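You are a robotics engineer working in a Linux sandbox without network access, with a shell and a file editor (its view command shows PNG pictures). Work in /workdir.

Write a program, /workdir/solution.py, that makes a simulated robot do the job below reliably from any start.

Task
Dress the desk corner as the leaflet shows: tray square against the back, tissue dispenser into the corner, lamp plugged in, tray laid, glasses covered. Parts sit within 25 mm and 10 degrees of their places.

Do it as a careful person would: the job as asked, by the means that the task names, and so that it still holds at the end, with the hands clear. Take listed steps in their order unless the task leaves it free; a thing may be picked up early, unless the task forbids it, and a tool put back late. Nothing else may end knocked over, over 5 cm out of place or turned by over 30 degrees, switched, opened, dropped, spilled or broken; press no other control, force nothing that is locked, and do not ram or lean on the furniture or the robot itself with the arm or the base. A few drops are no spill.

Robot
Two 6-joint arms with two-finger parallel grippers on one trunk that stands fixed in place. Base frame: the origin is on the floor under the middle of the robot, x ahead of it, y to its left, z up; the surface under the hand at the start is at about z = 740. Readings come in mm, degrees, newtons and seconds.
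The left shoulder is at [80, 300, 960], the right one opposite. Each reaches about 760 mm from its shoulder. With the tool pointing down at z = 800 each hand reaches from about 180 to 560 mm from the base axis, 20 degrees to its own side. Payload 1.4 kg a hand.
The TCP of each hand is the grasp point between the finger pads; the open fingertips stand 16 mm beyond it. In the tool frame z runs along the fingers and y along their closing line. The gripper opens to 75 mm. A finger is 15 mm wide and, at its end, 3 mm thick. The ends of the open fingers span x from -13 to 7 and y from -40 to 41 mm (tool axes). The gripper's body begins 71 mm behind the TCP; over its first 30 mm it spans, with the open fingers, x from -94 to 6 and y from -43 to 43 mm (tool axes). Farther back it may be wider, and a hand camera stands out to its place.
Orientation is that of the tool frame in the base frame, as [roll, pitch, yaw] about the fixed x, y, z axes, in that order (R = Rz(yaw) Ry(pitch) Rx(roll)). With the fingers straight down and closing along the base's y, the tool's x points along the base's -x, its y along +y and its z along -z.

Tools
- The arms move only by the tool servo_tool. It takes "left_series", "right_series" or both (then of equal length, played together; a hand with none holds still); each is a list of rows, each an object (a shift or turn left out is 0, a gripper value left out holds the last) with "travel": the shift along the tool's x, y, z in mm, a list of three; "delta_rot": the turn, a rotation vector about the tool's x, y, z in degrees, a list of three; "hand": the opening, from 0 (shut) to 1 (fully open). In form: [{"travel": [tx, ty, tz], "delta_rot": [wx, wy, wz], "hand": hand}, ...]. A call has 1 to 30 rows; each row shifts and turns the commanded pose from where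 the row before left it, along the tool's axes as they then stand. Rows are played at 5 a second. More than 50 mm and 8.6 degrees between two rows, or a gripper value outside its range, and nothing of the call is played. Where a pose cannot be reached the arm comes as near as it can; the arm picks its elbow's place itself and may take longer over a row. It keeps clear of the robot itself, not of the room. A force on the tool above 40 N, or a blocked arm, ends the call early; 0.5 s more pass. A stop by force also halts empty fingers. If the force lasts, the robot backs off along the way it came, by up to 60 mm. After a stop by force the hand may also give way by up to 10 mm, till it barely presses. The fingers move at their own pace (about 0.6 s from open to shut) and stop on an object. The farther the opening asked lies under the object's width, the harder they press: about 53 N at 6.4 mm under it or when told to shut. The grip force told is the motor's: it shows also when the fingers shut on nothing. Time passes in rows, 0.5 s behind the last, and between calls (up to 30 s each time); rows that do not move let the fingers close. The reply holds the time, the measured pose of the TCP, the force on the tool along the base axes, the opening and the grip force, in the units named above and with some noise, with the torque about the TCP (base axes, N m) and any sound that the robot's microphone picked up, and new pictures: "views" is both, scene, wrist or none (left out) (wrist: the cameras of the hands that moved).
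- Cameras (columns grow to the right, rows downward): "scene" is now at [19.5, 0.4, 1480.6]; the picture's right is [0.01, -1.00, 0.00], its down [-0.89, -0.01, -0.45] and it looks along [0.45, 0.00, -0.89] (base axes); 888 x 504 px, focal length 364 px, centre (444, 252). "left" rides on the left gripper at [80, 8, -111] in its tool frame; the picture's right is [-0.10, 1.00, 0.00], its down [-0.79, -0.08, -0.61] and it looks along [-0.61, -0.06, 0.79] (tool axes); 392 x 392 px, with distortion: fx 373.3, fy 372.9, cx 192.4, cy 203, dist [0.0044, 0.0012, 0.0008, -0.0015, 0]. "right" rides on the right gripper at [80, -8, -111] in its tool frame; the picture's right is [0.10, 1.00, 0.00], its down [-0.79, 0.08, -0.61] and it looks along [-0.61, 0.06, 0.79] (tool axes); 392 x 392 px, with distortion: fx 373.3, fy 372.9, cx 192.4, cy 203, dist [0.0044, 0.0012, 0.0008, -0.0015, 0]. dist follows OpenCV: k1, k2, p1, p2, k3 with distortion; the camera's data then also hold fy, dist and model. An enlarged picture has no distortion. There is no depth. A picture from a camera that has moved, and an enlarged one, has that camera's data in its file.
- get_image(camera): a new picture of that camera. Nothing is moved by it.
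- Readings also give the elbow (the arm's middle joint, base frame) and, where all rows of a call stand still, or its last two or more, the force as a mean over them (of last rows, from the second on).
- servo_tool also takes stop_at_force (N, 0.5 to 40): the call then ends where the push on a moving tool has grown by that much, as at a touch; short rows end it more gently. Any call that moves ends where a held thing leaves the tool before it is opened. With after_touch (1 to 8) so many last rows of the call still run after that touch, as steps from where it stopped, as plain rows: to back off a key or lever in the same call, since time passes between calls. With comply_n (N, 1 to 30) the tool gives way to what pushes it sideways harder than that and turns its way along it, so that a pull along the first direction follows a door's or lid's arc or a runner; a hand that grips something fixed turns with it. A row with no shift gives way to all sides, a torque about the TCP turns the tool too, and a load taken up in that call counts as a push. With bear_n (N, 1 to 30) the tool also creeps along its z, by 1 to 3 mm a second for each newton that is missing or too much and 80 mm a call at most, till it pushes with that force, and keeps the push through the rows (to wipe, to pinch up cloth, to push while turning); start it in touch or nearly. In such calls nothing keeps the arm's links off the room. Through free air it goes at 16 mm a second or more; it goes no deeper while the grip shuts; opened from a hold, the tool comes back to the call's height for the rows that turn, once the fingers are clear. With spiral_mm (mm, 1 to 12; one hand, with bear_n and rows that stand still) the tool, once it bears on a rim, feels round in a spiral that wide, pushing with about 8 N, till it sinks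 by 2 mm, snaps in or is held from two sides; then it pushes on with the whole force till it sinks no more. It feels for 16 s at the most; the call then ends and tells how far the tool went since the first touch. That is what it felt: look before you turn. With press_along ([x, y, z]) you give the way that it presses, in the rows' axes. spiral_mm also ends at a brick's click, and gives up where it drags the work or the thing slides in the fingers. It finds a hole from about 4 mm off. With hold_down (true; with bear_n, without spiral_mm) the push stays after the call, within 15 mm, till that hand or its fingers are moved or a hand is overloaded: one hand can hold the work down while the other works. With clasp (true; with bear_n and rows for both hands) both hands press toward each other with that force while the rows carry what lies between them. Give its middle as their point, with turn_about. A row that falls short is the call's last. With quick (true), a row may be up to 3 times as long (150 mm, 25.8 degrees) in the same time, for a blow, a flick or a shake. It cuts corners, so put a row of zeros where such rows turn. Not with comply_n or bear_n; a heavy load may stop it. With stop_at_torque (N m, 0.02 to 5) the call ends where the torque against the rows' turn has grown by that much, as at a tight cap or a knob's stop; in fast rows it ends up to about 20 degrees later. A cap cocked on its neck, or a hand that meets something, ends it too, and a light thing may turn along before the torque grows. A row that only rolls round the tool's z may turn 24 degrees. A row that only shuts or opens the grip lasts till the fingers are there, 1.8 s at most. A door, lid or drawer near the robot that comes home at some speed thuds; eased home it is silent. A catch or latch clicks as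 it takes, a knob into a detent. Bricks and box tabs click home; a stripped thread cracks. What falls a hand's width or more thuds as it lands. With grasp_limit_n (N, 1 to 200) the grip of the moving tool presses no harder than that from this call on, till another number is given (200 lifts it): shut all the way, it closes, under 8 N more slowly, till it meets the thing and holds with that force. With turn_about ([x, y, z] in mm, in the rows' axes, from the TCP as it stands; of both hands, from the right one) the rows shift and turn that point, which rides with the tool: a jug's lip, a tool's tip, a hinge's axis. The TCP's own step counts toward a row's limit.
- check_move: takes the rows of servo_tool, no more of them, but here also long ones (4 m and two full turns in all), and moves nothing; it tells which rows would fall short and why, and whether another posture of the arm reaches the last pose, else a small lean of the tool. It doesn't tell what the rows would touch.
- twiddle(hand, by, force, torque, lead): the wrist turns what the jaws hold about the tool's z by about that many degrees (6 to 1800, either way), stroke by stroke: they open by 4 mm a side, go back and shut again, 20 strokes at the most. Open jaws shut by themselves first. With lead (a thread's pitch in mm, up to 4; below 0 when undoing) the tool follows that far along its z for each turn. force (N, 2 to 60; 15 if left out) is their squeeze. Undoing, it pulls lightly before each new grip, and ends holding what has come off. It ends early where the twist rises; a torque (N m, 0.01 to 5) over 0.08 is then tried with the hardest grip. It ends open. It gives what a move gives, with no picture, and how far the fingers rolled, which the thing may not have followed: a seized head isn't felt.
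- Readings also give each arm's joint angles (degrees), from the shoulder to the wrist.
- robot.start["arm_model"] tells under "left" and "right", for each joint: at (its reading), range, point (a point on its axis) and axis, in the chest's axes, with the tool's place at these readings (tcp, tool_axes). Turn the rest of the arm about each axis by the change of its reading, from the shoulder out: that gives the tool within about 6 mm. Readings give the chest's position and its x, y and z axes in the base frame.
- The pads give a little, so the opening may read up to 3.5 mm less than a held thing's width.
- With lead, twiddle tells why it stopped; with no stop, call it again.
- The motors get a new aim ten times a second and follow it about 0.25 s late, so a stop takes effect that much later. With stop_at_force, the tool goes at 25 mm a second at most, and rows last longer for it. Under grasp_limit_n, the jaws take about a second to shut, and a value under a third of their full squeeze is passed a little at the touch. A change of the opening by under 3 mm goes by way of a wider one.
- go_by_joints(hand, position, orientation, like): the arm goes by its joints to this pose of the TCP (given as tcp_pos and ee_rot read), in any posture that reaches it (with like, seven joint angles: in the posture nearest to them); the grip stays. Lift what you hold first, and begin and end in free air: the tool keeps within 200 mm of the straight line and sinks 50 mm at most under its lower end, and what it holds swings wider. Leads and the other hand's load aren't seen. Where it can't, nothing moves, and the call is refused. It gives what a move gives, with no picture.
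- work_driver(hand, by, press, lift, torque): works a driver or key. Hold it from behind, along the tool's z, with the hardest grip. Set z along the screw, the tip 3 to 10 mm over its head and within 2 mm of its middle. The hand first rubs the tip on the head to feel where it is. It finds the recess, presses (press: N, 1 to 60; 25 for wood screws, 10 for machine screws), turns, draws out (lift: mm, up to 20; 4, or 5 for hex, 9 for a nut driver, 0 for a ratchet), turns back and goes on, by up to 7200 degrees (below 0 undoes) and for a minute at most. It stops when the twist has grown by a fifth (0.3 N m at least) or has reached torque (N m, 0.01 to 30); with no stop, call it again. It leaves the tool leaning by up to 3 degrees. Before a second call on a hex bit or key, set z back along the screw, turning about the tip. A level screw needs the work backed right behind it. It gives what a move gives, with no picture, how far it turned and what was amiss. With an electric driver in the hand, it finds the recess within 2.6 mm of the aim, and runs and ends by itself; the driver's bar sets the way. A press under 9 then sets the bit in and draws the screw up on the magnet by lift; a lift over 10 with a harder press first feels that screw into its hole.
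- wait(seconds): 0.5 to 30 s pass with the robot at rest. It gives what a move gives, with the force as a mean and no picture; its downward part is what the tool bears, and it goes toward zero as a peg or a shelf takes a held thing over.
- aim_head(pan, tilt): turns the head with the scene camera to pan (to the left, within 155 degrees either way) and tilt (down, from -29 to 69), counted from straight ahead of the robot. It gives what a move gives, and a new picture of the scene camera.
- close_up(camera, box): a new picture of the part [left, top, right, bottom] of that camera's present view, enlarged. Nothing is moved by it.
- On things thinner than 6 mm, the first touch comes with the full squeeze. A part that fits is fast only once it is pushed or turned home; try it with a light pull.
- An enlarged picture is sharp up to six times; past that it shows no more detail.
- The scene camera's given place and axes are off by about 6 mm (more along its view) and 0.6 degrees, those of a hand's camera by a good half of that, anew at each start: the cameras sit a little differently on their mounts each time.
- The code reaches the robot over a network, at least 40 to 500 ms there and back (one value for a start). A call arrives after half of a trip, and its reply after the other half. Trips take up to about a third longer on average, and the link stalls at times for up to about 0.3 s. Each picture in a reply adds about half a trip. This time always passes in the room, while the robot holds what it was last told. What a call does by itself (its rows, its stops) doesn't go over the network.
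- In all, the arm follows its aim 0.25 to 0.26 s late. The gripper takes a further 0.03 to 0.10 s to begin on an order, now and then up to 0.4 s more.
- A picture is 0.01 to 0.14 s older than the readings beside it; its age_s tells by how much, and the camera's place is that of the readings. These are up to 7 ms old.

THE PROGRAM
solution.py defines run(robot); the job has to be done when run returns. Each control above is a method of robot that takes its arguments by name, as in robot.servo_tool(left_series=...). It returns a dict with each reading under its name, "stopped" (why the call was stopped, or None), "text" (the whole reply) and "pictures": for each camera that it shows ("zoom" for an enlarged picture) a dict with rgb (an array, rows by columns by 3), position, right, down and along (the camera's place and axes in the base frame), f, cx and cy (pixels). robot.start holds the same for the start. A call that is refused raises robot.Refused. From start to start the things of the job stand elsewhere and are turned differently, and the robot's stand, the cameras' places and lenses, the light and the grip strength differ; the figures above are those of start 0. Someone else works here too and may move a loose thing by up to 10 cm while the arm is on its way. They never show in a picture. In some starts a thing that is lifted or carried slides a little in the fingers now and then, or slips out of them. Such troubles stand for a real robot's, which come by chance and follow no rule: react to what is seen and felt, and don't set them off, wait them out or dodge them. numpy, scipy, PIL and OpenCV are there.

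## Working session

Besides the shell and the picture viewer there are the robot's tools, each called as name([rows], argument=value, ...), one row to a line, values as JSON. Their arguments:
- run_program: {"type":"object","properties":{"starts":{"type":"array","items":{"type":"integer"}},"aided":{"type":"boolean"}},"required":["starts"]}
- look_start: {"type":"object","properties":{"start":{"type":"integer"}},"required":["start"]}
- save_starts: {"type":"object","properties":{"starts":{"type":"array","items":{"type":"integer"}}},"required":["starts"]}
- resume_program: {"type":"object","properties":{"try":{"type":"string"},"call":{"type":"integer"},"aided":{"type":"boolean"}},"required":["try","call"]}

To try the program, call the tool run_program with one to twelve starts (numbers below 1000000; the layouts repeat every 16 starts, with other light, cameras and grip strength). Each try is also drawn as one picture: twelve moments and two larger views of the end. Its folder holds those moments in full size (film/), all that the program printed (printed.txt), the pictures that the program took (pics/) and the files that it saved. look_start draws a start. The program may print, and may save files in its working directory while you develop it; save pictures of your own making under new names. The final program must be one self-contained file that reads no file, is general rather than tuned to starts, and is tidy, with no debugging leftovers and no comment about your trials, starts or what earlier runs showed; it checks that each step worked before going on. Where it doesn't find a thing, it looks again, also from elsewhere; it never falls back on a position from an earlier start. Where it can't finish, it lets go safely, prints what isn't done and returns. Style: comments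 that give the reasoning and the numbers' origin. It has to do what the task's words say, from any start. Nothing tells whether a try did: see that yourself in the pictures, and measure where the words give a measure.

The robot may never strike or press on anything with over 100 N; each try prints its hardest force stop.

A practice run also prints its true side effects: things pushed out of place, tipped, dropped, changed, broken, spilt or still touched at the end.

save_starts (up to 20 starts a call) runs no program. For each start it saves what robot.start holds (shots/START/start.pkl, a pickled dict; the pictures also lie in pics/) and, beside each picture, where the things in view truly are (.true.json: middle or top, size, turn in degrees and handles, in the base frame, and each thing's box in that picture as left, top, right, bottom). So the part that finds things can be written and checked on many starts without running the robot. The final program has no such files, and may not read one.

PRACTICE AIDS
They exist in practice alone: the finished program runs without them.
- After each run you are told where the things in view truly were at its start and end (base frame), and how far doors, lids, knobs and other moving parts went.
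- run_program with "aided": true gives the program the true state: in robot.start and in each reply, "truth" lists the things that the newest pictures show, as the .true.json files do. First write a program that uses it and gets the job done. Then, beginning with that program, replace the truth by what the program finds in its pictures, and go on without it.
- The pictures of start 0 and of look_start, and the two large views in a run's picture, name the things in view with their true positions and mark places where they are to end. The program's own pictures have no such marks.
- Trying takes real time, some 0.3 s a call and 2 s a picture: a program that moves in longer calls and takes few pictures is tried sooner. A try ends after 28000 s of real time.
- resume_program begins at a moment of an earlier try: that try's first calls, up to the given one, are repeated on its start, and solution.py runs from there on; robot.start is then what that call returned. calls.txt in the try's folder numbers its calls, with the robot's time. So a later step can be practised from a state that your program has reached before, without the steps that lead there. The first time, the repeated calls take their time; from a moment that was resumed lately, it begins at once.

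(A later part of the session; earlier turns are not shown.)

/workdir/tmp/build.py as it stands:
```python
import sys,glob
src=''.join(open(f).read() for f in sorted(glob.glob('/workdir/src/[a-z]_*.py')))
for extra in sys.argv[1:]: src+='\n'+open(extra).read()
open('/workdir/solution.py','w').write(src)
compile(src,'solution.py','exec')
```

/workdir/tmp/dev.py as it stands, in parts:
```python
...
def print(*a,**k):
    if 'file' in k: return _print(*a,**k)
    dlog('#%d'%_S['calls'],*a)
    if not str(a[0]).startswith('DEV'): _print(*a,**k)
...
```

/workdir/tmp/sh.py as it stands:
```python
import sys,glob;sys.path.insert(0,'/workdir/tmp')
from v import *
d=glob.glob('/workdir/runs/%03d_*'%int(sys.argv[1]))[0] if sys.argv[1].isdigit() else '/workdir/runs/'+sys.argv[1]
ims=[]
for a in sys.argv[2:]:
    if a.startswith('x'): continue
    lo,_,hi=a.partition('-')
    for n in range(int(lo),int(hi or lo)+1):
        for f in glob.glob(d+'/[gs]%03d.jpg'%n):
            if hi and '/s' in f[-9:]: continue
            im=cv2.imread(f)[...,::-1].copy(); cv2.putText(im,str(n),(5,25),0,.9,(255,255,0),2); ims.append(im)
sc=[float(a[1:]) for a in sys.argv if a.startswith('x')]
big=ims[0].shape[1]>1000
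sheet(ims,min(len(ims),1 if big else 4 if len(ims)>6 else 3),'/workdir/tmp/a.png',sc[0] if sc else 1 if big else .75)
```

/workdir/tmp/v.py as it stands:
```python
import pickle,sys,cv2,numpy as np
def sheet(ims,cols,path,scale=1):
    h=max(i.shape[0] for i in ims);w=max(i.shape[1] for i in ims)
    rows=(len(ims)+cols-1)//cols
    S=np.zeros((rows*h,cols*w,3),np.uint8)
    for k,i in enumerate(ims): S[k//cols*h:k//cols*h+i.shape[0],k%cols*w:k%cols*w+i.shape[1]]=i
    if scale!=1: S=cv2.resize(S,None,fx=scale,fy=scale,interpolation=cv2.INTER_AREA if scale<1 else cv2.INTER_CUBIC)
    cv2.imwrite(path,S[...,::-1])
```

```bash
cd /workdir && grep -B7 -A9 "not caught" runs/036_start23/dev.txt | grep -v "stops so far" | cut -c1-210; grep -h -B3 -A3 "not where" runs/036*/dev.txt | cut -c1-200; python3 tmp/sh.py 036_start23 7-10 x0.9
```

```text
#37 g005 r [ 311. -301.  949.] d [-0.8 -1.7  0.5] [-0.2 -0.2 -0.2] n407 sh0.94 u1.3 des:0.8/1.0/1.0 tra:0.9/0.9/0.8(-3,-1,-0,-0d) tis:0.7/1.0/0.2(0,-2,-0,0d) bot:0.9/0.9/0.7(-1,-3,1) lam:1.0/0.9/0.1(0,-1,-0,-1d
#39 g006 r [ 442. -160. 1012.] d [ 0.   0.9 -1.9] [0.3 0.  0.2] n387 sh0.97 u1.9 des:0.9/1.0/1.0 tra:1.0/1.0/0.5(-1,-2,-0,-0d) tis:0.7/0.9/0.8(-0,-1,0,0d) lam:1.0/0.9/0.5(-0,-1,-0,0d tilt90)
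#46 s007 tra(-0,-2,-0,-0d) tis(-0,-2,-0,0d) bot(-1,-2,1) bot(-0,-2,0) lam(0,-1,-0,-1d tilt90) cov(-1,-2,1) cov(-1,-2,1) rem(0,-0,0,-0d) tum(-0,-2,-0) tum(-0,-2,0)
#46 DEV slide left 31 128 [-129.    -1.    24.5]
#50 g008 l [327.  16. 859.] d [-0.2 -0.7 -0.4] [ 0.3 -0.2  0.2] n34 sh0.79 u1.2 tra:1.0/1.0/0.2(-0,-2,-0,-0d)
#52 g009 l [329.   0. 810.] d [ 0. -0. -0.] [-0.  -0.1  0. ] n20 sh0.79 u0.9 tra:0.0/0.8/0.2(69,15,-0,-1d)
#57 DEV took tray 0.0 [ 0.5 -1.   0.3]
#57 the tray was not caught
#67 s010 tra(3,-2,-0,-0d) tis(-0,-2,-0,0d) bot(-1,-2,1) bot(-0,-2,0) lam(0,-1,-0,-1d tilt90) cov(-1,-2,1) cov(-1,-2,1) rem(0,-0,0,-0d) tum(-0,-2,-0) tum(-0,-2,0)
#67 DEV slide left 31 127 [-129.    -2.6   24.1]
#71 g011 l [268. -20. 863.] d [-0.1  2.1 -0.7] [-0.1  0.1  0.1] n22 sh0.95 u1.7 tra:-0.1/1.0/0.2(3,-2,-0,-0d)
#73 g012 l [268. -27. 812.] d [ 0. -0. -0.] [-0.1  0.  -0. ] n17 sh0.92 u0.7 tra:-0.0/0.9/0.2(3,-2,-0,-0d)
#75 DEV took tray 13.7 [-0.2  0.3  0.9]
#77 g013 l [313. -25. 765.] d [ 0. -0. -0.] [-0.  -0.1 -0. ]  *tra:-0.3/0.9/0.1X(-2,-1,-1,0d)
#77 DEV tray [5.5 2.1] [ 0.3  2.1 -0.   0.5] (-2,-1,-1,0d)
#79 g014 l [349. -15. 766.] d [0. 0. 0.] [0. 0. 0.]  *tra:1.0/0.9/0.1X(-0,-1,-1,0d)
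#79 DEV tray [-0.5  1. ] [ 1.3  0.8 -0.8  0.2] (-0,-1,-1,0d)
#404 DEV move right tumbler 0.5 [480.6  45.  743.9] True 4
#408 g081 r [ 486. -333.  892.] d [ 0.8 -0.3  0.6] [ 0.1 -0.2  0.1] n303 sh0.95 u1.3 des:0.7/0.8/0.2 tra:1.0/1.0/0.2(2,0,-1,-0d) bot:0.8/1.0/1.0(1,-0,1) lam:0.6/1.0/0.6(1,0,-0,1d tilt90) rem:0.6/0.8/0
#410 g082 r [ 506. -315.  848.] d [ 0.  -0.2  0.4] [0. 0. 0.] n187 sh0.67 u0.7 tra:1.0/1.0/0.1(2,0,-1,-0d) bot:0.4/1.0/0.3(-0,-1,1) rem:0.6/0.7/0.3(0,-3,0,3d) tum:-0.1/0.1/1.0X(-69,22,-0) tum:0.5/1.0/
#410 the tumbler is not where it was
#420 s083 tra(2,0,-1,-0d) tis(1,-0,-0,-0d) bot(0,0,1) bot(1,0,0) lam(1,-0,-0,1d tilt90) cov(0,1,1) cov(0,0,1) rem(-0,-2,0,0d) tum(0,0,0) tum(1,0,0)
#420 DEV move right tumbler 0.7 [480.6  45.  743.9] True 5
#424 g084 r [ 527. -317.  881.] d [-0.2 -0.7  0.5] [ 0.  -0.1  0. ] n100 sh0.84 u1.0 des:0.0/1.0/0.0 tra:1.0/1.0/0.1(2,0,-1,-0d) tum:0.8/0.7/0.9(0,0,0) tum:0.9/1.0/0.2(1,0,0)
--
#387 DEV move right cover 3.5 [380.4 -67.6 810.5] True 2
#390 g078 r [ 367. -414.  852.] d [ 0.3 -0.1  0.1] [ 0.   0.1 -0.1] n70 sh0.99 u0.4 cov:1.0/1.0/1.0(0,-3,1)
#392 g079 r [ 383. -418.  805.] d [ 0.  -0.  -0.1] [-0.  0. -0.] n70 sh0.00 u0.0 cov:-0.2/0.0/1.0X(-15,-61,1)
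#392 the cover is not where it was
#402 s080 tra(-1,-2,0,-0d) tis(-0,-2,-0,-0d) bot(0,-2,1) bot(-1,-2,0) lam(-0,-2,-0,-1d tilt90) cov(1,-1,-1) cov(-0,-3,0) rem(-1,-3,0,-1d) tum(-0,-2,0) tum(-1,-3,0)
#402 DEV move right cover 3.8 [380.4 -67.6 810.5] True 1
#406 g081 r [ 415. -367.  856.] d [-0.9 -0.4  0.2] [-0.  -0.1  0.1] n70 sh0.93 u0.9 cov:1.0/0.9/1.0(-1,-3,0)
```

View /workdir/tmp/a.png

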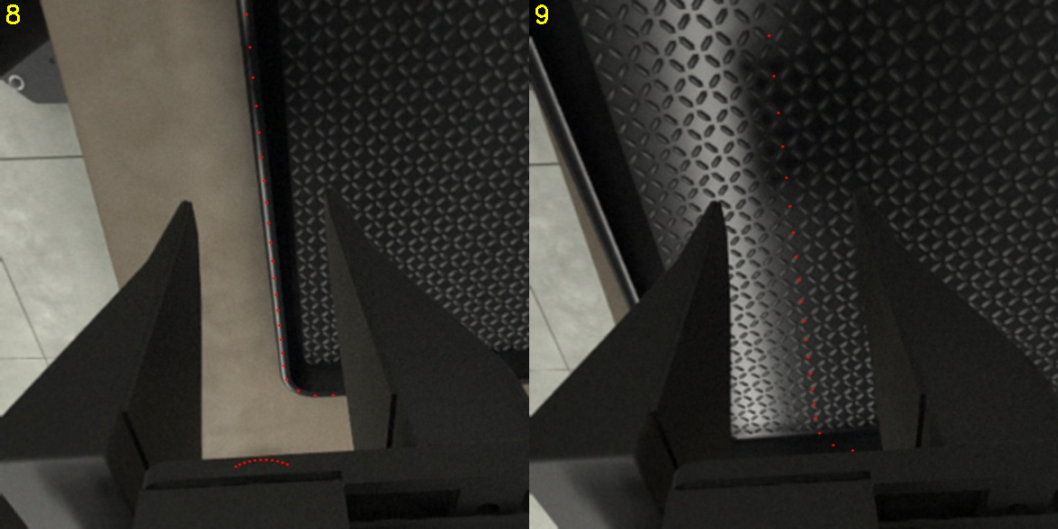

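```bash
cd /workdir && python3 tmp/build.py tmp/dev.py
```

```text
(no output)
```

run_program(starts=[28,29,30,31,32,33,34,35,36,37,38,39], aided=true)

```text
start 28: the program ran to its end; ended at 27 s after 19 calls; force stops 0; side effects: none; picture: runs/037_start28/film.png
truly, at the start (base frame, mm): guest tray middle [413.0, -7.0, 749.0], turned -96.0 degrees; tissue dispenser middle [394.0, 272.0, 769.0], turned -10.0 degrees; mini water bottle middle [489.0, -287.0, 808.0], turned 166.0 degrees; small tumbler middle [474.0, -362.0, 781.0], turned 5.0 degrees; glass cover middle [367.0, -246.0, 748.0], turned 9.0 degrees; mini water bottle middle [442.0, -434.0, 808.0], turned -83.0 degrees; small tumbler middle [280.0, -456.0, 781.0], turned 41.0 degrees; glass cover middle [369.0, -339.0, 748.0], turned -75.0 degrees; television handset middle [509.0, 489.0, 749.0], turned -46.0 degrees; plug-in lamp middle [270.0, 421.0, 771.0], turned -58.0 degrees
truly, at the end (base frame, mm): guest tray middle [413.0, -7.0, 749.0], turned -96.0 degrees; tissue dispenser middle [394.0, 272.0, 769.0], turned -10.0 degrees; mini water bottle middle [489.0, -287.0, 808.0], turned 166.0 degrees; small tumbler middle [474.0, -362.0, 781.0], turned 5.0 degrees; glass cover middle [367.0, -246.0, 748.0], turned 9.0 degrees; mini water bottle middle [442.0, -434.0, 808.0], turned -83.0 degrees; small tumbler middle [280.0, -456.0, 781.0], turned 41.0 degrees; glass cover middle [369.0, -339.0, 748.0], turned -75.0 degrees; plug-in lamp middle [270.0, 421.0, 771.0], turned -58.0 degrees
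no such method
Not done: the whole job
calls 19 cpu 0

start 29: the program ran to its end; ended at 861 s after 440 calls; force stops 0; side effects: none; picture: runs/037_start29/film.png
truly, at the start (base frame, mm): guest tray middle [327.0, 69.0, 749.0], turned -95.0 degrees; tissue dispenser middle [368.0, 365.0, 769.0], turned -12.0 degrees; mini water bottle middle [426.0, -165.0, 808.0], turned -67.0 degrees; small tumbler middle [291.0, -353.0, 781.0], turned 57.0 degrees; glass cover middle [253.0, -173.0, 748.0], turned 26.0 degrees; mini water bottle middle [393.0, -256.0, 808.0], turned 119.0 degrees; small tumbler middle [486.0, -249.0, 781.0], turned -92.0 degrees; glass cover middle [225.0, -264.0, 748.0], turned -90.0 degrees; television handset middle [577.0, 601.0, 749.0], turned -169.0 degrees; plug-in lamp middle [355.0, 612.0, 771.0], turned -89.0 degrees; leaflet middle [692.0, -260.0, 873.0], turned -82.0 degrees
truly, at the end (base frame, mm): guest tray middle [376.0, 82.0, 749.0], turned -90.0 degrees; tissue dispenser middle [396.0, 426.0, 769.0], turned 0.0 degrees; mini water bottle middle [449.0, 194.0, 812.0], turned -30.0 degrees; small tumbler middle [331.0, -14.0, 785.0], turned 139.0 degrees; glass cover middle [332.0, 198.0, 820.0], turned 76.0 degrees; mini water bottle middle [447.0, -16.0, 812.0], turned 108.0 degrees; small tumbler middle [333.0, 197.0, 785.0], turned -35.0 degrees; glass cover middle [331.0, -15.0, 820.0], turned 6.0 degrees; television handset middle [361.0, 92.0, 753.0], turned -90.0 degrees; plug-in lamp middle [488.0, 90.0, 825.0], turned -90.0 degrees
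the remote is not where it was
The desk corner is dressed.
calls 440 cpu 71

start 30: the program ran to its end; ended at 1067 s after 447 calls; force stops 0; side effects: none; picture: runs/037_start30/film.png
truly, at the start (base frame, mm): guest tray middle [347.0, -18.0, 749.0], turned -97.0 degrees; tissue dispenser middle [381.0, 260.0, 769.0], turned 6.0 degrees; mini water bottle middle [495.0, -464.0, 808.0], turned -78.0 degrees; small tumbler middle [430.0, -274.0, 781.0], turned 136.0 degrees; glass cover middle [238.0, -294.0, 748.0], turned -61.0 degrees; mini water bottle middle [398.0, -464.0, 808.0], turned -66.0 degrees; small tumbler middle [275.0, -543.0, 781.0], turned -47.0 degrees; glass cover middle [338.0, -352.0, 748.0], turned -75.0 degrees; television handset middle [462.0, 454.0, 749.0], turned -160.0 degrees; plug-in lamp middle [202.0, 417.0, 771.0], turned -106.0 degrees; leaflet middle [669.0, -390.0, 873.0], turned -88.0 degrees
truly, at the end (base frame, mm): guest tray middle [376.0, -60.0, 749.0], turned -90.0 degrees; tissue dispenser middle [396.0, 276.0, 769.0], turned 0.0 degrees; mini water bottle middle [446.0, -166.0, 812.0], turned -63.0 degrees; small tumbler middle [330.0, -164.0, 785.0], turned 155.0 degrees; glass cover middle [330.0, -164.0, 820.0], turned 37.0 degrees; mini water bottle middle [448.0, 45.0, 812.0], turned -15.0 degrees; small tumbler middle [331.0, 43.0, 785.0], turned 78.0 degrees; glass cover middle [329.0, 43.0, 820.0], turned -56.0 degrees; television handset middle [358.0, -57.0, 753.0], turned -90.0 degrees; plug-in lamp middle [487.0, -60.0, 825.0], turned -89.0 degrees
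the tray is not where it was
the tissue dispenser is not where it was
The desk corner is dressed.
calls 447 cpu 65

start 31: the program ran to its end; ended at 807 s after 407 calls; force stops 0; side effects: none; picture: runs/037_start31/film.png
truly, at the start (base frame, mm): guest tray middle [441.0, 1.0, 749.0], turned 91.0 degrees; tissue dispenser middle [428.0, 278.0, 769.0], turned -176.0 degrees; mini water bottle middle [541.0, -280.0, 808.0], turned -20.0 degrees; small tumbler middle [404.0, -518.0, 781.0], turned -113.0 degrees; glass cover middle [351.0, -252.0, 748.0], turned -92.0 degrees; mini water bottle middle [449.0, -408.0, 808.0], turned -8.0 degrees; small tumbler middle [443.0, -266.0, 781.0], turned -171.0 degrees; glass cover middle [322.0, -333.0, 748.0], turned 4.0 degrees; television handset middle [512.0, 483.0, 749.0], turned -109.0 degrees; plug-in lamp middle [330.0, 453.0, 771.0], turned -91.0 degrees
truly, at the end (base frame, mm): guest tray middle [476.0, -9.0, 749.0], turned 90.0 degrees; tissue dispenser middle [496.0, 326.0, 769.0], turned 180.0 degrees; mini water bottle middle [547.0, -116.0, 812.0], turned -37.0 degrees; small tumbler middle [431.0, -116.0, 785.0], turned -50.0 degrees; glass cover middle [429.0, -115.0, 820.0], turned -85.0 degrees; mini water bottle middle [547.0, 96.0, 812.0], turned 51.0 degrees; small tumbler middle [431.0, 93.0, 785.0], turned -138.0 degrees; glass cover middle [432.0, 93.0, 820.0], turned -128.0 degrees; television handset middle [457.0, -9.0, 753.0], turned -90.0 degrees; plug-in lamp middle [588.0, -10.0, 825.0], turned -90.0 degrees
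the tumbler is not where it was
The desk corner is dressed.
calls 407 cpu 61

start 32: the program ran to its end; ended at 1001 s after 434 calls; force stops 0; side effects: none; picture: runs/037_start32/film.png
truly, at the start (base frame, mm): guest tray middle [341.0, -30.0, 749.0], turned -98.0 degrees; tissue dispenser middle [357.0, 266.0, 769.0], turned -20.0 degrees; mini water bottle middle [403.0, -491.0, 808.0], turned 53.0 degrees; small tumbler middle [394.0, -308.0, 781.0], turned 101.0 degrees; glass cover middle [225.0, -278.0, 748.0], turned 73.0 degrees; mini water bottle middle [516.0, -370.0, 808.0], turned 84.0 degrees; small tumbler middle [257.0, -481.0, 781.0], turned -46.0 degrees; glass cover middle [234.0, -375.0, 748.0], turned 99.0 degrees; television handset middle [337.0, 576.0, 749.0], turned 86.0 degrees; plug-in lamp middle [289.0, 449.0, 771.0], turned -121.0 degrees; leaflet middle [683.0, -339.0, 873.0], turned -82.0 degrees
truly, at the end (base frame, mm): guest tray middle [376.0, -4.0, 749.0], turned -90.0 degrees; tissue dispenser middle [392.0, 326.0, 769.0], turned 0.0 degrees; mini water bottle middle [448.0, 95.0, 812.0], turned 106.0 degrees; small tumbler middle [330.0, 94.0, 785.0], turned 156.0 degrees; glass cover middle [331.0, -116.0, 820.0], turned 144.0 degrees; mini water bottle middle [446.0, -115.0, 812.0], turned 91.0 degrees; small tumbler middle [331.0, -115.0, 785.0], turned 63.0 degrees; glass cover middle [329.0, 94.0, 820.0], turned -63.0 degrees; television handset middle [357.0, -8.0, 753.0], turned -90.0 degrees; plug-in lamp middle [488.0, -10.0, 825.0], turned -90.0 degrees
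the remote is not where it was
The desk corner is dressed.
calls 434 cpu 65

start 33: the program ran to its end; ended at 916 s after 459 calls; force stops 0; side effects: none; picture: runs/037_start33/film.png
truly, at the start (base frame, mm): guest tray middle [329.0, 82.0, 749.0], turned 77.0 degrees; tissue dispenser middle [328.0, 354.0, 769.0], turned 174.0 degrees; mini water bottle middle [547.0, -167.0, 808.0], turned -162.0 degrees; small tumbler middle [484.0, -360.0, 781.0], turned -23.0 degrees; glass cover middle [264.0, -205.0, 748.0], turned 120.0 degrees; mini water bottle middle [456.0, -213.0, 808.0], turned 37.0 degrees; small tumbler middle [358.0, -207.0, 781.0], turned -69.0 degrees; glass cover middle [347.0, -339.0, 748.0], turned 10.0 degrees; plug-in lamp middle [321.0, 588.0, 771.0], turned -122.0 degrees; leaflet middle [730.0, -298.0, 873.0], turned -91.0 degrees
truly, at the end (base frame, mm): guest tray middle [376.0, 95.0, 749.0], turned 90.0 degrees; tissue dispenser middle [396.0, 426.0, 769.0], turned 180.0 degrees; mini water bottle middle [447.0, -13.0, 812.0], turned 141.0 degrees; small tumbler middle [331.0, 197.0, 785.0], turned 41.0 degrees; glass cover middle [331.0, 197.0, 820.0], turned 14.0 degrees; mini water bottle middle [447.0, 197.0, 812.0], turned 66.0 degrees; small tumbler middle [330.0, -14.0, 785.0], turned -3.0 degrees; glass cover middle [329.0, -15.0, 820.0], turned 72.0 degrees; television handset middle [357.0, 92.0, 753.0], turned -90.0 degrees; plug-in lamp middle [488.0, 90.0, 825.0], turned -89.0 degrees
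the left arm stopped: stopped in row 8 (left hand): the held thing left the tool; the commanded pose is now the measured one
The desk corner is dressed.
calls 459 cpu 69

start 34: the program ran to its end; ended at 971 s after 427 calls; force stops 0; side effects: none; picture: runs/037_start34/film.png
truly, at the start (base frame, mm): guest tray middle [475.0, -84.0, 749.0], turned -90.0 degrees; tissue dispenser middle [414.0, 235.0, 769.0], turned -4.0 degrees; mini water bottle middle [505.0, -332.0, 808.0], turned -167.0 degrees; small tumbler middle [605.0, -335.0, 781.0], turned 15.0 degrees; glass cover middle [341.0, -356.0, 748.0], turned -116.0 degrees; mini water bottle middle [527.0, -410.0, 808.0], turned 176.0 degrees; small tumbler middle [416.0, -456.0, 781.0], turned 76.0 degrees; glass cover middle [321.0, -480.0, 748.0], turned -172.0 degrees; television handset middle [421.0, 514.0, 749.0], turned -59.0 degrees; plug-in lamp middle [421.0, 354.0, 771.0], turned -92.0 degrees
truly, at the end (base frame, mm): guest tray middle [476.0, -59.0, 749.0], turned -90.0 degrees; tissue dispenser middle [495.0, 276.0, 769.0], turned 0.0 degrees; mini water bottle middle [547.0, 45.0, 812.0], turned -102.0 degrees; small tumbler middle [432.0, -163.0, 785.0], turned -30.0 degrees; glass cover middle [430.0, 46.0, 820.0], turned -51.0 degrees; mini water bottle middle [549.0, -165.0, 812.0], turned -175.0 degrees; small tumbler middle [431.0, 46.0, 785.0], turned 155.0 degrees; glass cover middle [432.0, -164.0, 820.0], turned -113.0 degrees; television handset middle [459.0, -59.0, 753.0], turned -90.0 degrees; plug-in lamp middle [588.0, -60.0, 825.0], turned -91.0 degrees
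The desk corner is dressed.
calls 427 cpu 63

start 35: the program ran to its end; ended at 744 s after 396 calls; force stops 0; side effects: none; picture: runs/037_start35/film.png
truly, at the start (base frame, mm): guest tray middle [391.0, -9.0, 749.0], turned -95.0 degrees; tissue dispenser middle [359.0, 296.0, 769.0], turned -31.0 degrees; mini water bottle middle [421.0, -245.0, 808.0], turned -174.0 degrees; small tumbler middle [377.0, -492.0, 781.0], turned 132.0 degrees; glass cover middle [281.0, -263.0, 748.0], turned 105.0 degrees; mini water bottle middle [504.0, -350.0, 808.0], turned -107.0 degrees; small tumbler middle [384.0, -408.0, 781.0], turned -176.0 degrees; glass cover middle [291.0, -394.0, 748.0], turned -94.0 degrees; television handset middle [419.0, 492.0, 749.0], turned -49.0 degrees; plug-in lamp middle [279.0, 452.0, 771.0], turned -105.0 degrees
truly, at the end (base frame, mm): guest tray middle [426.0, -7.0, 749.0], turned -90.0 degrees; tissue dispenser middle [446.0, 326.0, 769.0], turned 0.0 degrees; mini water bottle middle [498.0, -114.0, 812.0], turned 174.0 degrees; small tumbler middle [381.0, 96.0, 785.0], turned -97.0 degrees; glass cover middle [380.0, -117.0, 820.0], turned 106.0 degrees; mini water bottle middle [497.0, 97.0, 812.0], turned -70.0 degrees; small tumbler middle [380.0, -117.0, 785.0], turned -142.0 degrees; glass cover middle [380.0, 95.0, 820.0], turned -127.0 degrees; television handset middle [411.0, -8.0, 753.0], turned -90.0 degrees; plug-in lamp middle [538.0, -10.0, 825.0], turned -90.0 degrees
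The desk corner is dressed.
calls 396 cpu 54

start 36: the program ran to its end; ended at 889 s after 436 calls; force stops 0; side effects: none; picture: runs/037_start36/film.png
truly, at the start (base frame, mm): guest tray middle [369.0, 161.0, 749.0], turned -88.0 degrees; tissue dispenser middle [274.0, 507.0, 769.0], turned 172.0 degrees; mini water bottle middle [308.0, -186.0, 808.0], turned 62.0 degrees; small tumbler middle [509.0, -61.0, 781.0], turned -14.0 degrees; glass cover middle [241.0, -72.0, 748.0], turned -87.0 degrees; mini water bottle middle [503.0, -201.0, 808.0], turned -132.0 degrees; small tumbler middle [409.0, -125.0, 781.0], turned -47.0 degrees; glass cover middle [209.0, -188.0, 748.0], turned -4.0 degrees; plug-in lamp middle [350.0, 695.0, 771.0], turned -88.0 degrees; leaflet middle [691.0, -192.0, 873.0], turned -93.0 degrees
truly, at the end (base frame, mm): guest tray middle [373.0, 186.0, 749.0], turned -91.0 degrees; tissue dispenser middle [396.0, 526.0, 769.0], turned 180.0 degrees; mini water bottle middle [441.0, 294.0, 812.0], turned 126.0 degrees; small tumbler middle [330.0, 87.0, 785.0], turned 143.0 degrees; glass cover middle [329.0, 296.0, 820.0], turned 27.0 degrees; mini water bottle middle [448.0, 87.0, 812.0], turned -123.0 degrees; small tumbler middle [330.0, 296.0, 785.0], turned 2.0 degrees; glass cover middle [330.0, 87.0, 820.0], turned 131.0 degrees; television handset middle [358.0, 190.0, 753.0], turned -90.0 degrees; plug-in lamp middle [488.0, 190.0, 825.0], turned -90.0 degrees
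The desk corner is dressed.
calls 436 cpu 67

start 37: the program ran to its end; ended at 871 s after 460 calls; force stops 0; side effects: none; picture: runs/037_start37/film.png
truly, at the start (base frame, mm): guest tray middle [388.0, -51.0, 749.0], turned -3.0 degrees; tissue dispenser middle [415.0, 240.0, 769.0], turned 168.0 degrees; mini water bottle middle [425.0, -257.0, 808.0], turned 17.0 degrees; small tumbler middle [353.0, -365.0, 781.0], turned -23.0 degrees; glass cover middle [305.0, -270.0, 748.0], turned -161.0 degrees; small tumbler middle [537.0, -462.0, 781.0], turned 3.0 degrees; glass cover middle [262.0, -389.0, 748.0], turned 87.0 degrees; television handset middle [490.0, 545.0, 749.0], turned -117.0 degrees; plug-in lamp middle [352.0, 396.0, 771.0], turned -67.0 degrees
truly, at the end (base frame, mm): guest tray middle [426.0, -7.0, 749.0], turned -90.0 degrees; tissue dispenser middle [445.0, 326.0, 769.0], turned 180.0 degrees; mini water bottle middle [498.0, -115.0, 812.0], turned 8.0 degrees; small tumbler middle [381.0, 94.0, 785.0], turned 41.0 degrees; glass cover middle [380.0, -117.0, 820.0], turned -146.0 degrees; mini water bottle middle [498.0, 95.0, 812.0], turned -64.0 degrees; small tumbler middle [379.0, -116.0, 785.0], turned 57.0 degrees; glass cover middle [381.0, 94.0, 820.0], turned 57.0 degrees; television handset middle [415.0, -10.0, 753.0], turned -91.0 degrees; plug-in lamp middle [538.0, -10.0, 825.0], turned -90.0 degrees
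the tumbler is not where it was
The desk corner is dressed.
calls 460 cpu 67

start 38: the program ran to its end; ended at 1113 s after 463 calls; force stops 0; side effects: none; picture: runs/037_start38/film.png
truly, at the start (base frame, mm): guest tray middle [491.0, -58.0, 749.0], turned -104.0 degrees; tissue dispenser middle [500.0, 226.0, 769.0], turned -11.0 degrees; mini water bottle middle [532.0, -463.0, 808.0], turned 178.0 degrees; small tumbler middle [525.0, -297.0, 781.0], turned -76.0 degrees; glass cover middle [395.0, -378.0, 748.0], turned -109.0 degrees; mini water bottle middle [623.0, -414.0, 808.0], turned 161.0 degrees; small tumbler middle [514.0, -386.0, 781.0], turned -178.0 degrees; glass cover middle [512.0, -546.0, 748.0], turned 72.0 degrees; television handset middle [521.0, 469.0, 749.0], turned 127.0 degrees; plug-in lamp middle [383.0, 421.0, 771.0], turned -100.0 degrees
truly, at the end (base frame, mm): guest tray middle [526.0, -63.0, 749.0], turned -90.0 degrees; tissue dispenser middle [546.0, 275.0, 769.0], turned 0.0 degrees; mini water bottle middle [597.0, 45.0, 812.0], turned -109.0 degrees; small tumbler middle [480.0, -166.0, 785.0], turned -60.0 degrees; glass cover middle [481.0, 43.0, 820.0], turned 151.0 degrees; mini water bottle middle [600.0, -165.0, 812.0], turned -178.0 degrees; small tumbler middle [480.0, 43.0, 785.0], turned -80.0 degrees; glass cover middle [479.0, -165.0, 820.0], turned 120.0 degrees; television handset middle [506.0, -62.0, 753.0], turned -90.0 degrees; plug-in lamp middle [637.0, -60.0, 825.0], turned -91.0 degrees
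The desk corner is dressed.
calls 463 cpu 66

start 39: the program ran to its end; ended at 778 s after 410 calls; force stops 0; side effects: none; picture: runs/037_start39/film.png
truly, at the start (base frame, mm): guest tray middle [461.0, -4.0, 749.0], turned -86.0 degrees; tissue dispenser middle [410.0, 266.0, 769.0], turned -6.0 degrees; mini water bottle middle [422.0, -263.0, 808.0], turned -46.0 degrees; small tumbler middle [572.0, -278.0, 781.0], turned -147.0 degrees; glass cover middle [320.0, -305.0, 748.0], turned -116.0 degrees; mini water bottle middle [450.0, -479.0, 808.0], turned -89.0 degrees; small tumbler middle [464.0, -402.0, 781.0], turned -76.0 degrees; glass cover middle [315.0, -436.0, 748.0], turned 176.0 degrees; television handset middle [456.0, 549.0, 749.0], turned -76.0 degrees; plug-in lamp middle [337.0, 451.0, 771.0], turned -90.0 degrees
truly, at the end (base frame, mm): guest tray middle [476.0, -9.0, 749.0], turned -90.0 degrees; tissue dispenser middle [496.0, 326.0, 769.0], turned 0.0 degrees; mini water bottle middle [546.0, 93.0, 812.0], turned -13.0 degrees; small tumbler middle [431.0, -114.0, 785.0], turned -165.0 degrees; glass cover middle [429.0, -114.0, 820.0], turned -101.0 degrees; mini water bottle middle [546.0, -116.0, 812.0], turned -26.0 degrees; small tumbler middle [431.0, 94.0, 785.0], turned -19.0 degrees; glass cover middle [429.0, 93.0, 820.0], turned -99.0 degrees; television handset middle [462.0, -9.0, 753.0], turned -90.0 degrees; plug-in lamp middle [588.0, -10.0, 825.0], turned -90.0 degrees
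the tissue dispenser is not where it was
The desk corner is dressed.
calls 410 cpu 58
```

```bash
cd /workdir && ls runs/037_start28 runs/037_start28/pics; cat runs/037_start28/calls.txt | cut -c1-200; cat runs/037_start28/dev.txt runs/037_start28/printed.txt; echo; head -24 runs/037_start29/calls.txt | tail -10 | cut -c1-200
```

```text
runs/037_start28:
calls.txt
dev.txt
film
film.png
mov.pkl
pics
printed.txt
solution.py

runs/037_start28/pics:
000_left.json
000_left.png
000_right.json
000_right.png
000_scene.json
000_scene.png
005_left.json
005_left.png
007_left.json
007_left.png
009_left.json
009_left.png
016_right.json
016_right.png
018_right.json
018_right.png
021_right.json
021_right.png
1 1.9 s servo_tool
2 4.3 s go_by_joints
3 5.4 s servo_tool
4 6.4 s servo_tool
5 7.8 s servo_tool
6 8.8 s servo_tool
7 10.2 s servo_tool
8 11.2 s servo_tool
9 12.9 s servo_tool
10 16.1 s servo_tool
11 18.0 s go_by_joints
12 19.1 s servo_tool
13 20.1 s servo_tool
14 21.6 s servo_tool
15 22.6 s servo_tool
16 24.0 s servo_tool
17 25.1 s servo_tool
18 26.6 s servo_tool
#19 no such method
#19 Not done: the whole job
#19 calls 19 cpu 0
no such method
Not done: the whole job
calls 19 cpu 0

15 19.4 s servo_tool
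16 20.5 s servo_tool
17 21.3 s servo_tool
18 22.5 s servo_tool
19 23.8 s aim_head
20 23.9 s close_up
21 24.1 s close_up
22 24.3 s close_up
23 24.4 s close_up
24 34.9 s servo_tool
```

```bash
cd /workdir && ls runs/037_start29/pics | head -30 | tr '\n' ' '; cp solution.py tmp/solution_keep.py; cat > solution.py <<'EOF'
def run(robot):
    print([k for k in robot.start])
    print(robot.start.get('text','')[-400:])
    print([m for m in dir(robot) if not m.startswith('_')])
    for name,k in (('aim_head',dict(pan=0,tilt=60)),('get_image',dict(camera='scene')),('close_up',dict(camera='scene',box=[0,0,444,252])),('wait',dict(seconds=.5)),('aim_head',dict(pan=0,tilt=60))):
        try:
            r=getattr(robot,name)(**k); print(name,'ok',r.get('head pan, tilt'))
        except robot.Refused as e: print(name,'refused',e)
EOF
```

```text
000_left.json 000_left.png 000_right.json 000_right.png 000_scene.json 000_scene.png 005_left.json 005_left.png 007_left.json 007_left.png 009_left.json 009_left.png 016_right.json 016_right.png 018_right.json 018_right.png 020_right.json 020_right.png 023_scene.json 023_scene.png 024_zoom.json 024_zoom.png 025_zoom.json 025_zoom.png 026_zoom.json 026_zoom.png 027_zoom.json 027_zoom.png 031_left.json 031_left.png 
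```

run_program(starts=[28,29], aided=true)

```text
start 28: the program ran to its end; ended at 3 s after 5 calls; force stops 0; side effects: none; picture: runs/038_start28/film.png
truly, at the start (base frame, mm): guest tray middle [413.0, -7.0, 749.0], turned -96.0 degrees; tissue dispenser middle [394.0, 272.0, 769.0], turned -10.0 degrees; mini water bottle middle [489.0, -287.0, 808.0], turned 166.0 degrees; small tumbler middle [474.0, -362.0, 781.0], turned 5.0 degrees; glass cover middle [367.0, -246.0, 748.0], turned 9.0 degrees; mini water bottle middle [442.0, -434.0, 808.0], turned -83.0 degrees; small tumbler middle [280.0, -456.0, 781.0], turned 41.0 degrees; glass cover middle [369.0, -339.0, 748.0], turned -75.0 degrees; television handset middle [509.0, 489.0, 749.0], turned -46.0 degrees; plug-in lamp middle [270.0, 421.0, 771.0], turned -58.0 degrees
truly, at the end (base frame, mm): guest tray middle [413.0, -7.0, 749.0], turned -96.0 degrees; tissue dispenser middle [394.0, 272.0, 769.0], turned -10.0 degrees; mini water bottle middle [489.0, -287.0, 808.0], turned 166.0 degrees; small tumbler middle [474.0, -362.0, 781.0], turned 5.0 degrees; glass cover middle [367.0, -246.0, 748.0], turned 9.0 degrees; mini water bottle middle [442.0, -434.0, 808.0], turned -83.0 degrees; small tumbler middle [280.0, -456.0, 781.0], turned 41.0 degrees; glass cover middle [369.0, -339.0, 748.0], turned -75.0 degrees; television handset middle [509.0, 489.0, 749.0], turned -46.0 degrees; plug-in lamp middle [270.0, 421.0, 771.0], turned -58.0 degrees
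['stopped', 'text', 'time_s', 'left_tcp_pos', 'left_ee_rot', 'left_wrist_force', 'left_wrist_torque', 'left_grip_width', 'left_grasp_force', 'left_joint angles', 'left_elbow', 'right_tcp_pos', 'right_ee_rot', 'right_wrist_force', 'right_wrist_torque', 'right_grip_width', 'right_grasp_force', 'right_joint angles', 'right_elbow', 'chest position', 'chest axes', 'truth', 'pictures', 'arm_model']

right_tcp_pos: [234.1, -492.9, 1032.3]
right_ee_rot: [-179.2, 0.1, 179.9]
right_wrist_force: [0.1, 0.0, -0.7]
right_wrist_torque: [-0.01, 0.04, 0.0]
right_grip_width: 74.9
right_grasp_force: 0.1
right_joint angles: [-41.2, 4.6, 0.0, 87.9, 86.9, 90.6, -41.1]
right_elbow: [91.0, -327.0, 1222.9]
chest position: [0.0, -0.1, 960.0]
chest axes: [[1.0, -0.0002, 0.0], [0.0002, 1.0, 0.0], [0.0, 0.0, 1.0]]
['Refused', 'start']
aim_head refused no such method
get_image ok None
close_up ok None
wait ok None
aim_head refused no such method

start 29: the program ran to its end; ended at 4 s after 5 calls; force stops 0; side effects: none; picture: runs/038_start29/film.png
truly, at the start (base frame, mm): guest tray middle [327.0, 69.0, 749.0], turned -95.0 degrees; tissue dispenser middle [368.0, 365.0, 769.0], turned -12.0 degrees; mini water bottle middle [426.0, -165.0, 808.0], turned -67.0 degrees; small tumbler middle [291.0, -353.0, 781.0], turned 57.0 degrees; glass cover middle [253.0, -173.0, 748.0], turned 26.0 degrees; mini water bottle middle [393.0, -256.0, 808.0], turned 119.0 degrees; small tumbler middle [486.0, -249.0, 781.0], turned -92.0 degrees; glass cover middle [225.0, -264.0, 748.0], turned -90.0 degrees; television handset middle [577.0, 601.0, 749.0], turned -169.0 degrees; plug-in lamp middle [355.0, 612.0, 771.0], turned -89.0 degrees; leaflet middle [692.0, -260.0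, 873.0], turned -82.0 degrees
truly, at the end (base frame, mm): guest tray middle [327.0, 69.0, 749.0], turned -95.0 degrees; tissue dispenser middle [368.0, 365.0, 769.0], turned -12.0 degrees; mini water bottle middle [426.0, -165.0, 808.0], turned -67.0 degrees; small tumbler middle [291.0, -353.0, 781.0], turned 57.0 degrees; glass cover middle [253.0, -173.0, 748.0], turned 26.0 degrees; mini water bottle middle [393.0, -256.0, 808.0], turned 119.0 degrees; small tumbler middle [486.0, -249.0, 781.0], turned -92.0 degrees; glass cover middle [225.0, -264.0, 748.0], turned -90.0 degrees; television handset middle [577.0, 601.0, 749.0], turned -169.0 degrees; plug-in lamp middle [355.0, 612.0, 771.0], turned -89.0 degrees; leaflet middle [692.0, -260.0, 873.0], turned -82.0 degrees
['stopped', 'text', 'time_s', 'left_tcp_pos', 'left_ee_rot', 'left_wrist_force', 'left_wrist_torque', 'left_grip_width', 'left_grasp_force', 'left_joint angles', 'left_elbow', 'right_tcp_pos', 'right_ee_rot', 'right_wrist_force', 'right_wrist_torque', 'right_grip_width', 'right_grasp_force', 'right_joint angles', 'right_elbow', 'chest position', 'chest axes', 'head pan, tilt', 'truth', 'pictures', 'arm_model']
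-301.8, 884.3]
right_ee_rot: [-179.7, 0.3, 180.0]
right_wrist_force: [-0.4, -0.6, -0.1]
right_wrist_torque: [0.03, 0.01, -0.01]
right_grip_width: 75.0
right_grasp_force: 0.0
right_joint angles: [-0.2, 7.9, 0.0, 118.3, 53.4, 90.3, -0.2]
right_elbow: [116.0, -300.0, 1221.1]
chest position: [0.1, -0.1, 959.9]
chest axes: [[1.0, 0.0, 0.0], [0.0, 1.0, 0.0], [0.0, 0.0, 1.0]]
head pan, tilt: [13.0, 68.8]
['Refused', 'start']
aim_head ok [0.0, 60.0]
get_image ok None
close_up ok None
wait ok [0.0, 60.0]
aim_head ok [0.0, 60.0]
```

save_starts(starts=[28,40,41,42,43,44,45,46,47,48,49,50,51,52,53,54,55,56,57,58])

```text
shots/28: start.pkl, pics/000_scene.true.json, pics/000_right.true.json, pics/000_left.true.json
shots/40: start.pkl, pics/000_scene.true.json, pics/000_right.true.json, pics/000_left.true.json
shots/41: start.pkl, pics/000_scene.true.json, pics/000_right.true.json, pics/000_left.true.json
shots/42: start.pkl, pics/000_scene.true.json, pics/000_right.true.json, pics/000_left.true.json
shots/43: start.pkl, pics/000_scene.true.json, pics/000_right.true.json, pics/000_left.true.json
shots/44: start.pkl, pics/000_scene.true.json, pics/000_right.true.json, pics/000_left.true.json
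shots/45: start.pkl, pics/000_scene.true.json, pics/000_right.true.json, pics/000_left.true.json
shots/46: start.pkl, pics/000_scene.true.json, pics/000_right.true.json, pics/000_left.true.json
shots/47: start.pkl, pics/000_scene.true.json, pics/000_right.true.json, pics/000_left.true.json
shots/48: start.pkl, pics/000_scene.true.json, pics/000_right.true.json, pics/000_left.true.json
shots/49: start.pkl, pics/000_scene.true.json, pics/000_right.true.json, pics/000_left.true.json
shots/50: start.pkl, pics/000_scene.true.json, pics/000_right.true.json, pics/000_left.true.json
shots/51: start.pkl, pics/000_scene.true.json, pics/000_right.true.json, pics/000_left.true.json
shots/52: start.pkl, pics/000_scene.true.json, pics/000_right.true.json, pics/000_left.true.json
shots/53: start.pkl, pics/000_scene.true.json, pics/000_right.true.json, pics/000_left.true.json
shots/54: start.pkl, pics/000_scene.true.json, pics/000_right.true.json, pics/000_left.true.json
shots/55: start.pkl, pics/000_scene.true.json, pics/000_right.true.json, pics/000_left.true.json
shots/56: start.pkl, pics/000_scene.true.json, pics/000_right.true.json, pics/000_left.true.json
shots/57: start.pkl, pics/000_scene.true.json, pics/000_right.true.json, pics/000_left.true.json
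shots/58: start.pkl, pics/000_scene.true.json, pics/000_right.true.json, pics/000_left.true.json
```

save_starts(starts=[59,60,61,62,63,64,65,66,67,68,69,70,71,72,73,74,75,76,77,78])

```text
shots/59: start.pkl, pics/000_scene.true.json, pics/000_right.true.json, pics/000_left.true.json
shots/60: start.pkl, pics/000_scene.true.json, pics/000_right.true.json, pics/000_left.true.json
shots/61: start.pkl, pics/000_scene.true.json, pics/000_right.true.json, pics/000_left.true.json
shots/62: start.pkl, pics/000_scene.true.json, pics/000_right.true.json, pics/000_left.true.json
shots/63: start.pkl, pics/000_scene.true.json, pics/000_right.true.json, pics/000_left.true.json
shots/64: start.pkl, pics/000_scene.true.json, pics/000_right.true.json, pics/000_left.true.json
shots/65: start.pkl, pics/000_scene.true.json, pics/000_right.true.json, pics/000_left.true.json
shots/66: start.pkl, pics/000_scene.true.json, pics/000_right.true.json, pics/000_left.true.json
shots/67: start.pkl, pics/000_scene.true.json, pics/000_right.true.json, pics/000_left.true.json
shots/68: start.pkl, pics/000_scene.true.json, pics/000_right.true.json, pics/000_left.true.json
shots/69: start.pkl, pics/000_scene.true.json, pics/000_right.true.json, pics/000_left.true.json
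shots/70: start.pkl, pics/000_scene.true.json, pics/000_right.true.json, pics/000_left.true.json
shots/71: start.pkl, pics/000_scene.true.json, pics/000_right.true.json, pics/000_left.true.json
shots/72: start.pkl, pics/000_scene.true.json, pics/000_right.true.json, pics/000_left.true.json
shots/73: start.pkl, pics/000_scene.true.json, pics/000_right.true.json, pics/000_left.true.json
shots/74: start.pkl, pics/000_scene.true.json, pics/000_right.true.json, pics/000_left.true.json
shots/75: start.pkl, pics/000_scene.true.json, pics/000_right.true.json, pics/000_left.true.json
shots/76: start.pkl, pics/000_scene.true.json, pics/000_right.true.json, pics/000_left.true.json
shots/77: start.pkl, pics/000_scene.true.json, pics/000_right.true.json, pics/000_left.true.json
shots/78: start.pkl, pics/000_scene.true.json, pics/000_right.true.json, pics/000_left.true.json
```

save_starts(starts=[79,80,81,82,83,84,85,86,87,88,89,90,91,92,93,94,95,96,97,98])

```text
shots/79: start.pkl, pics/000_scene.true.json, pics/000_right.true.json, pics/000_left.true.json
shots/80: start.pkl, pics/000_scene.true.json, pics/000_right.true.json, pics/000_left.true.json
shots/81: start.pkl, pics/000_scene.true.json, pics/000_right.true.json, pics/000_left.true.json
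shots/82: start.pkl, pics/000_scene.true.json, pics/000_right.true.json, pics/000_left.true.json
shots/83: start.pkl, pics/000_scene.true.json, pics/000_right.true.json, pics/000_left.true.json
shots/84: start.pkl, pics/000_scene.true.json, pics/000_right.true.json, pics/000_left.true.json
shots/85: start.pkl, pics/000_scene.true.json, pics/000_right.true.json, pics/000_left.true.json
shots/86: start.pkl, pics/000_scene.true.json, pics/000_right.true.json, pics/000_left.true.json
shots/87: start.pkl, pics/000_scene.true.json, pics/000_right.true.json, pics/000_left.true.json
shots/88: start.pkl, pics/000_scene.true.json, pics/000_right.true.json, pics/000_left.true.json
shots/89: start.pkl, pics/000_scene.true.json, pics/000_right.true.json, pics/000_left.true.json
shots/90: start.pkl, pics/000_scene.true.json, pics/000_right.true.json, pics/000_left.true.json
shots/91: start.pkl, pics/000_scene.true.json, pics/000_right.true.json, pics/000_left.true.json
shots/92: start.pkl, pics/000_scene.true.json, pics/000_right.true.json, pics/000_left.true.json
shots/93: start.pkl, pics/000_scene.true.json, pics/000_right.true.json, pics/000_left.true.json
shots/94: start.pkl, pics/000_scene.true.json, pics/000_right.true.json, pics/000_left.true.json
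shots/95: start.pkl, pics/000_scene.true.json, pics/000_right.true.json, pics/000_left.true.json
shots/96: start.pkl, pics/000_scene.true.json, pics/000_right.true.json, pics/000_left.true.json
shots/97: start.pkl, pics/000_scene.true.json, pics/000_right.true.json, pics/000_left.true.json
shots/98: start.pkl, pics/000_scene.true.json, pics/000_right.true.json, pics/000_left.true.json
```

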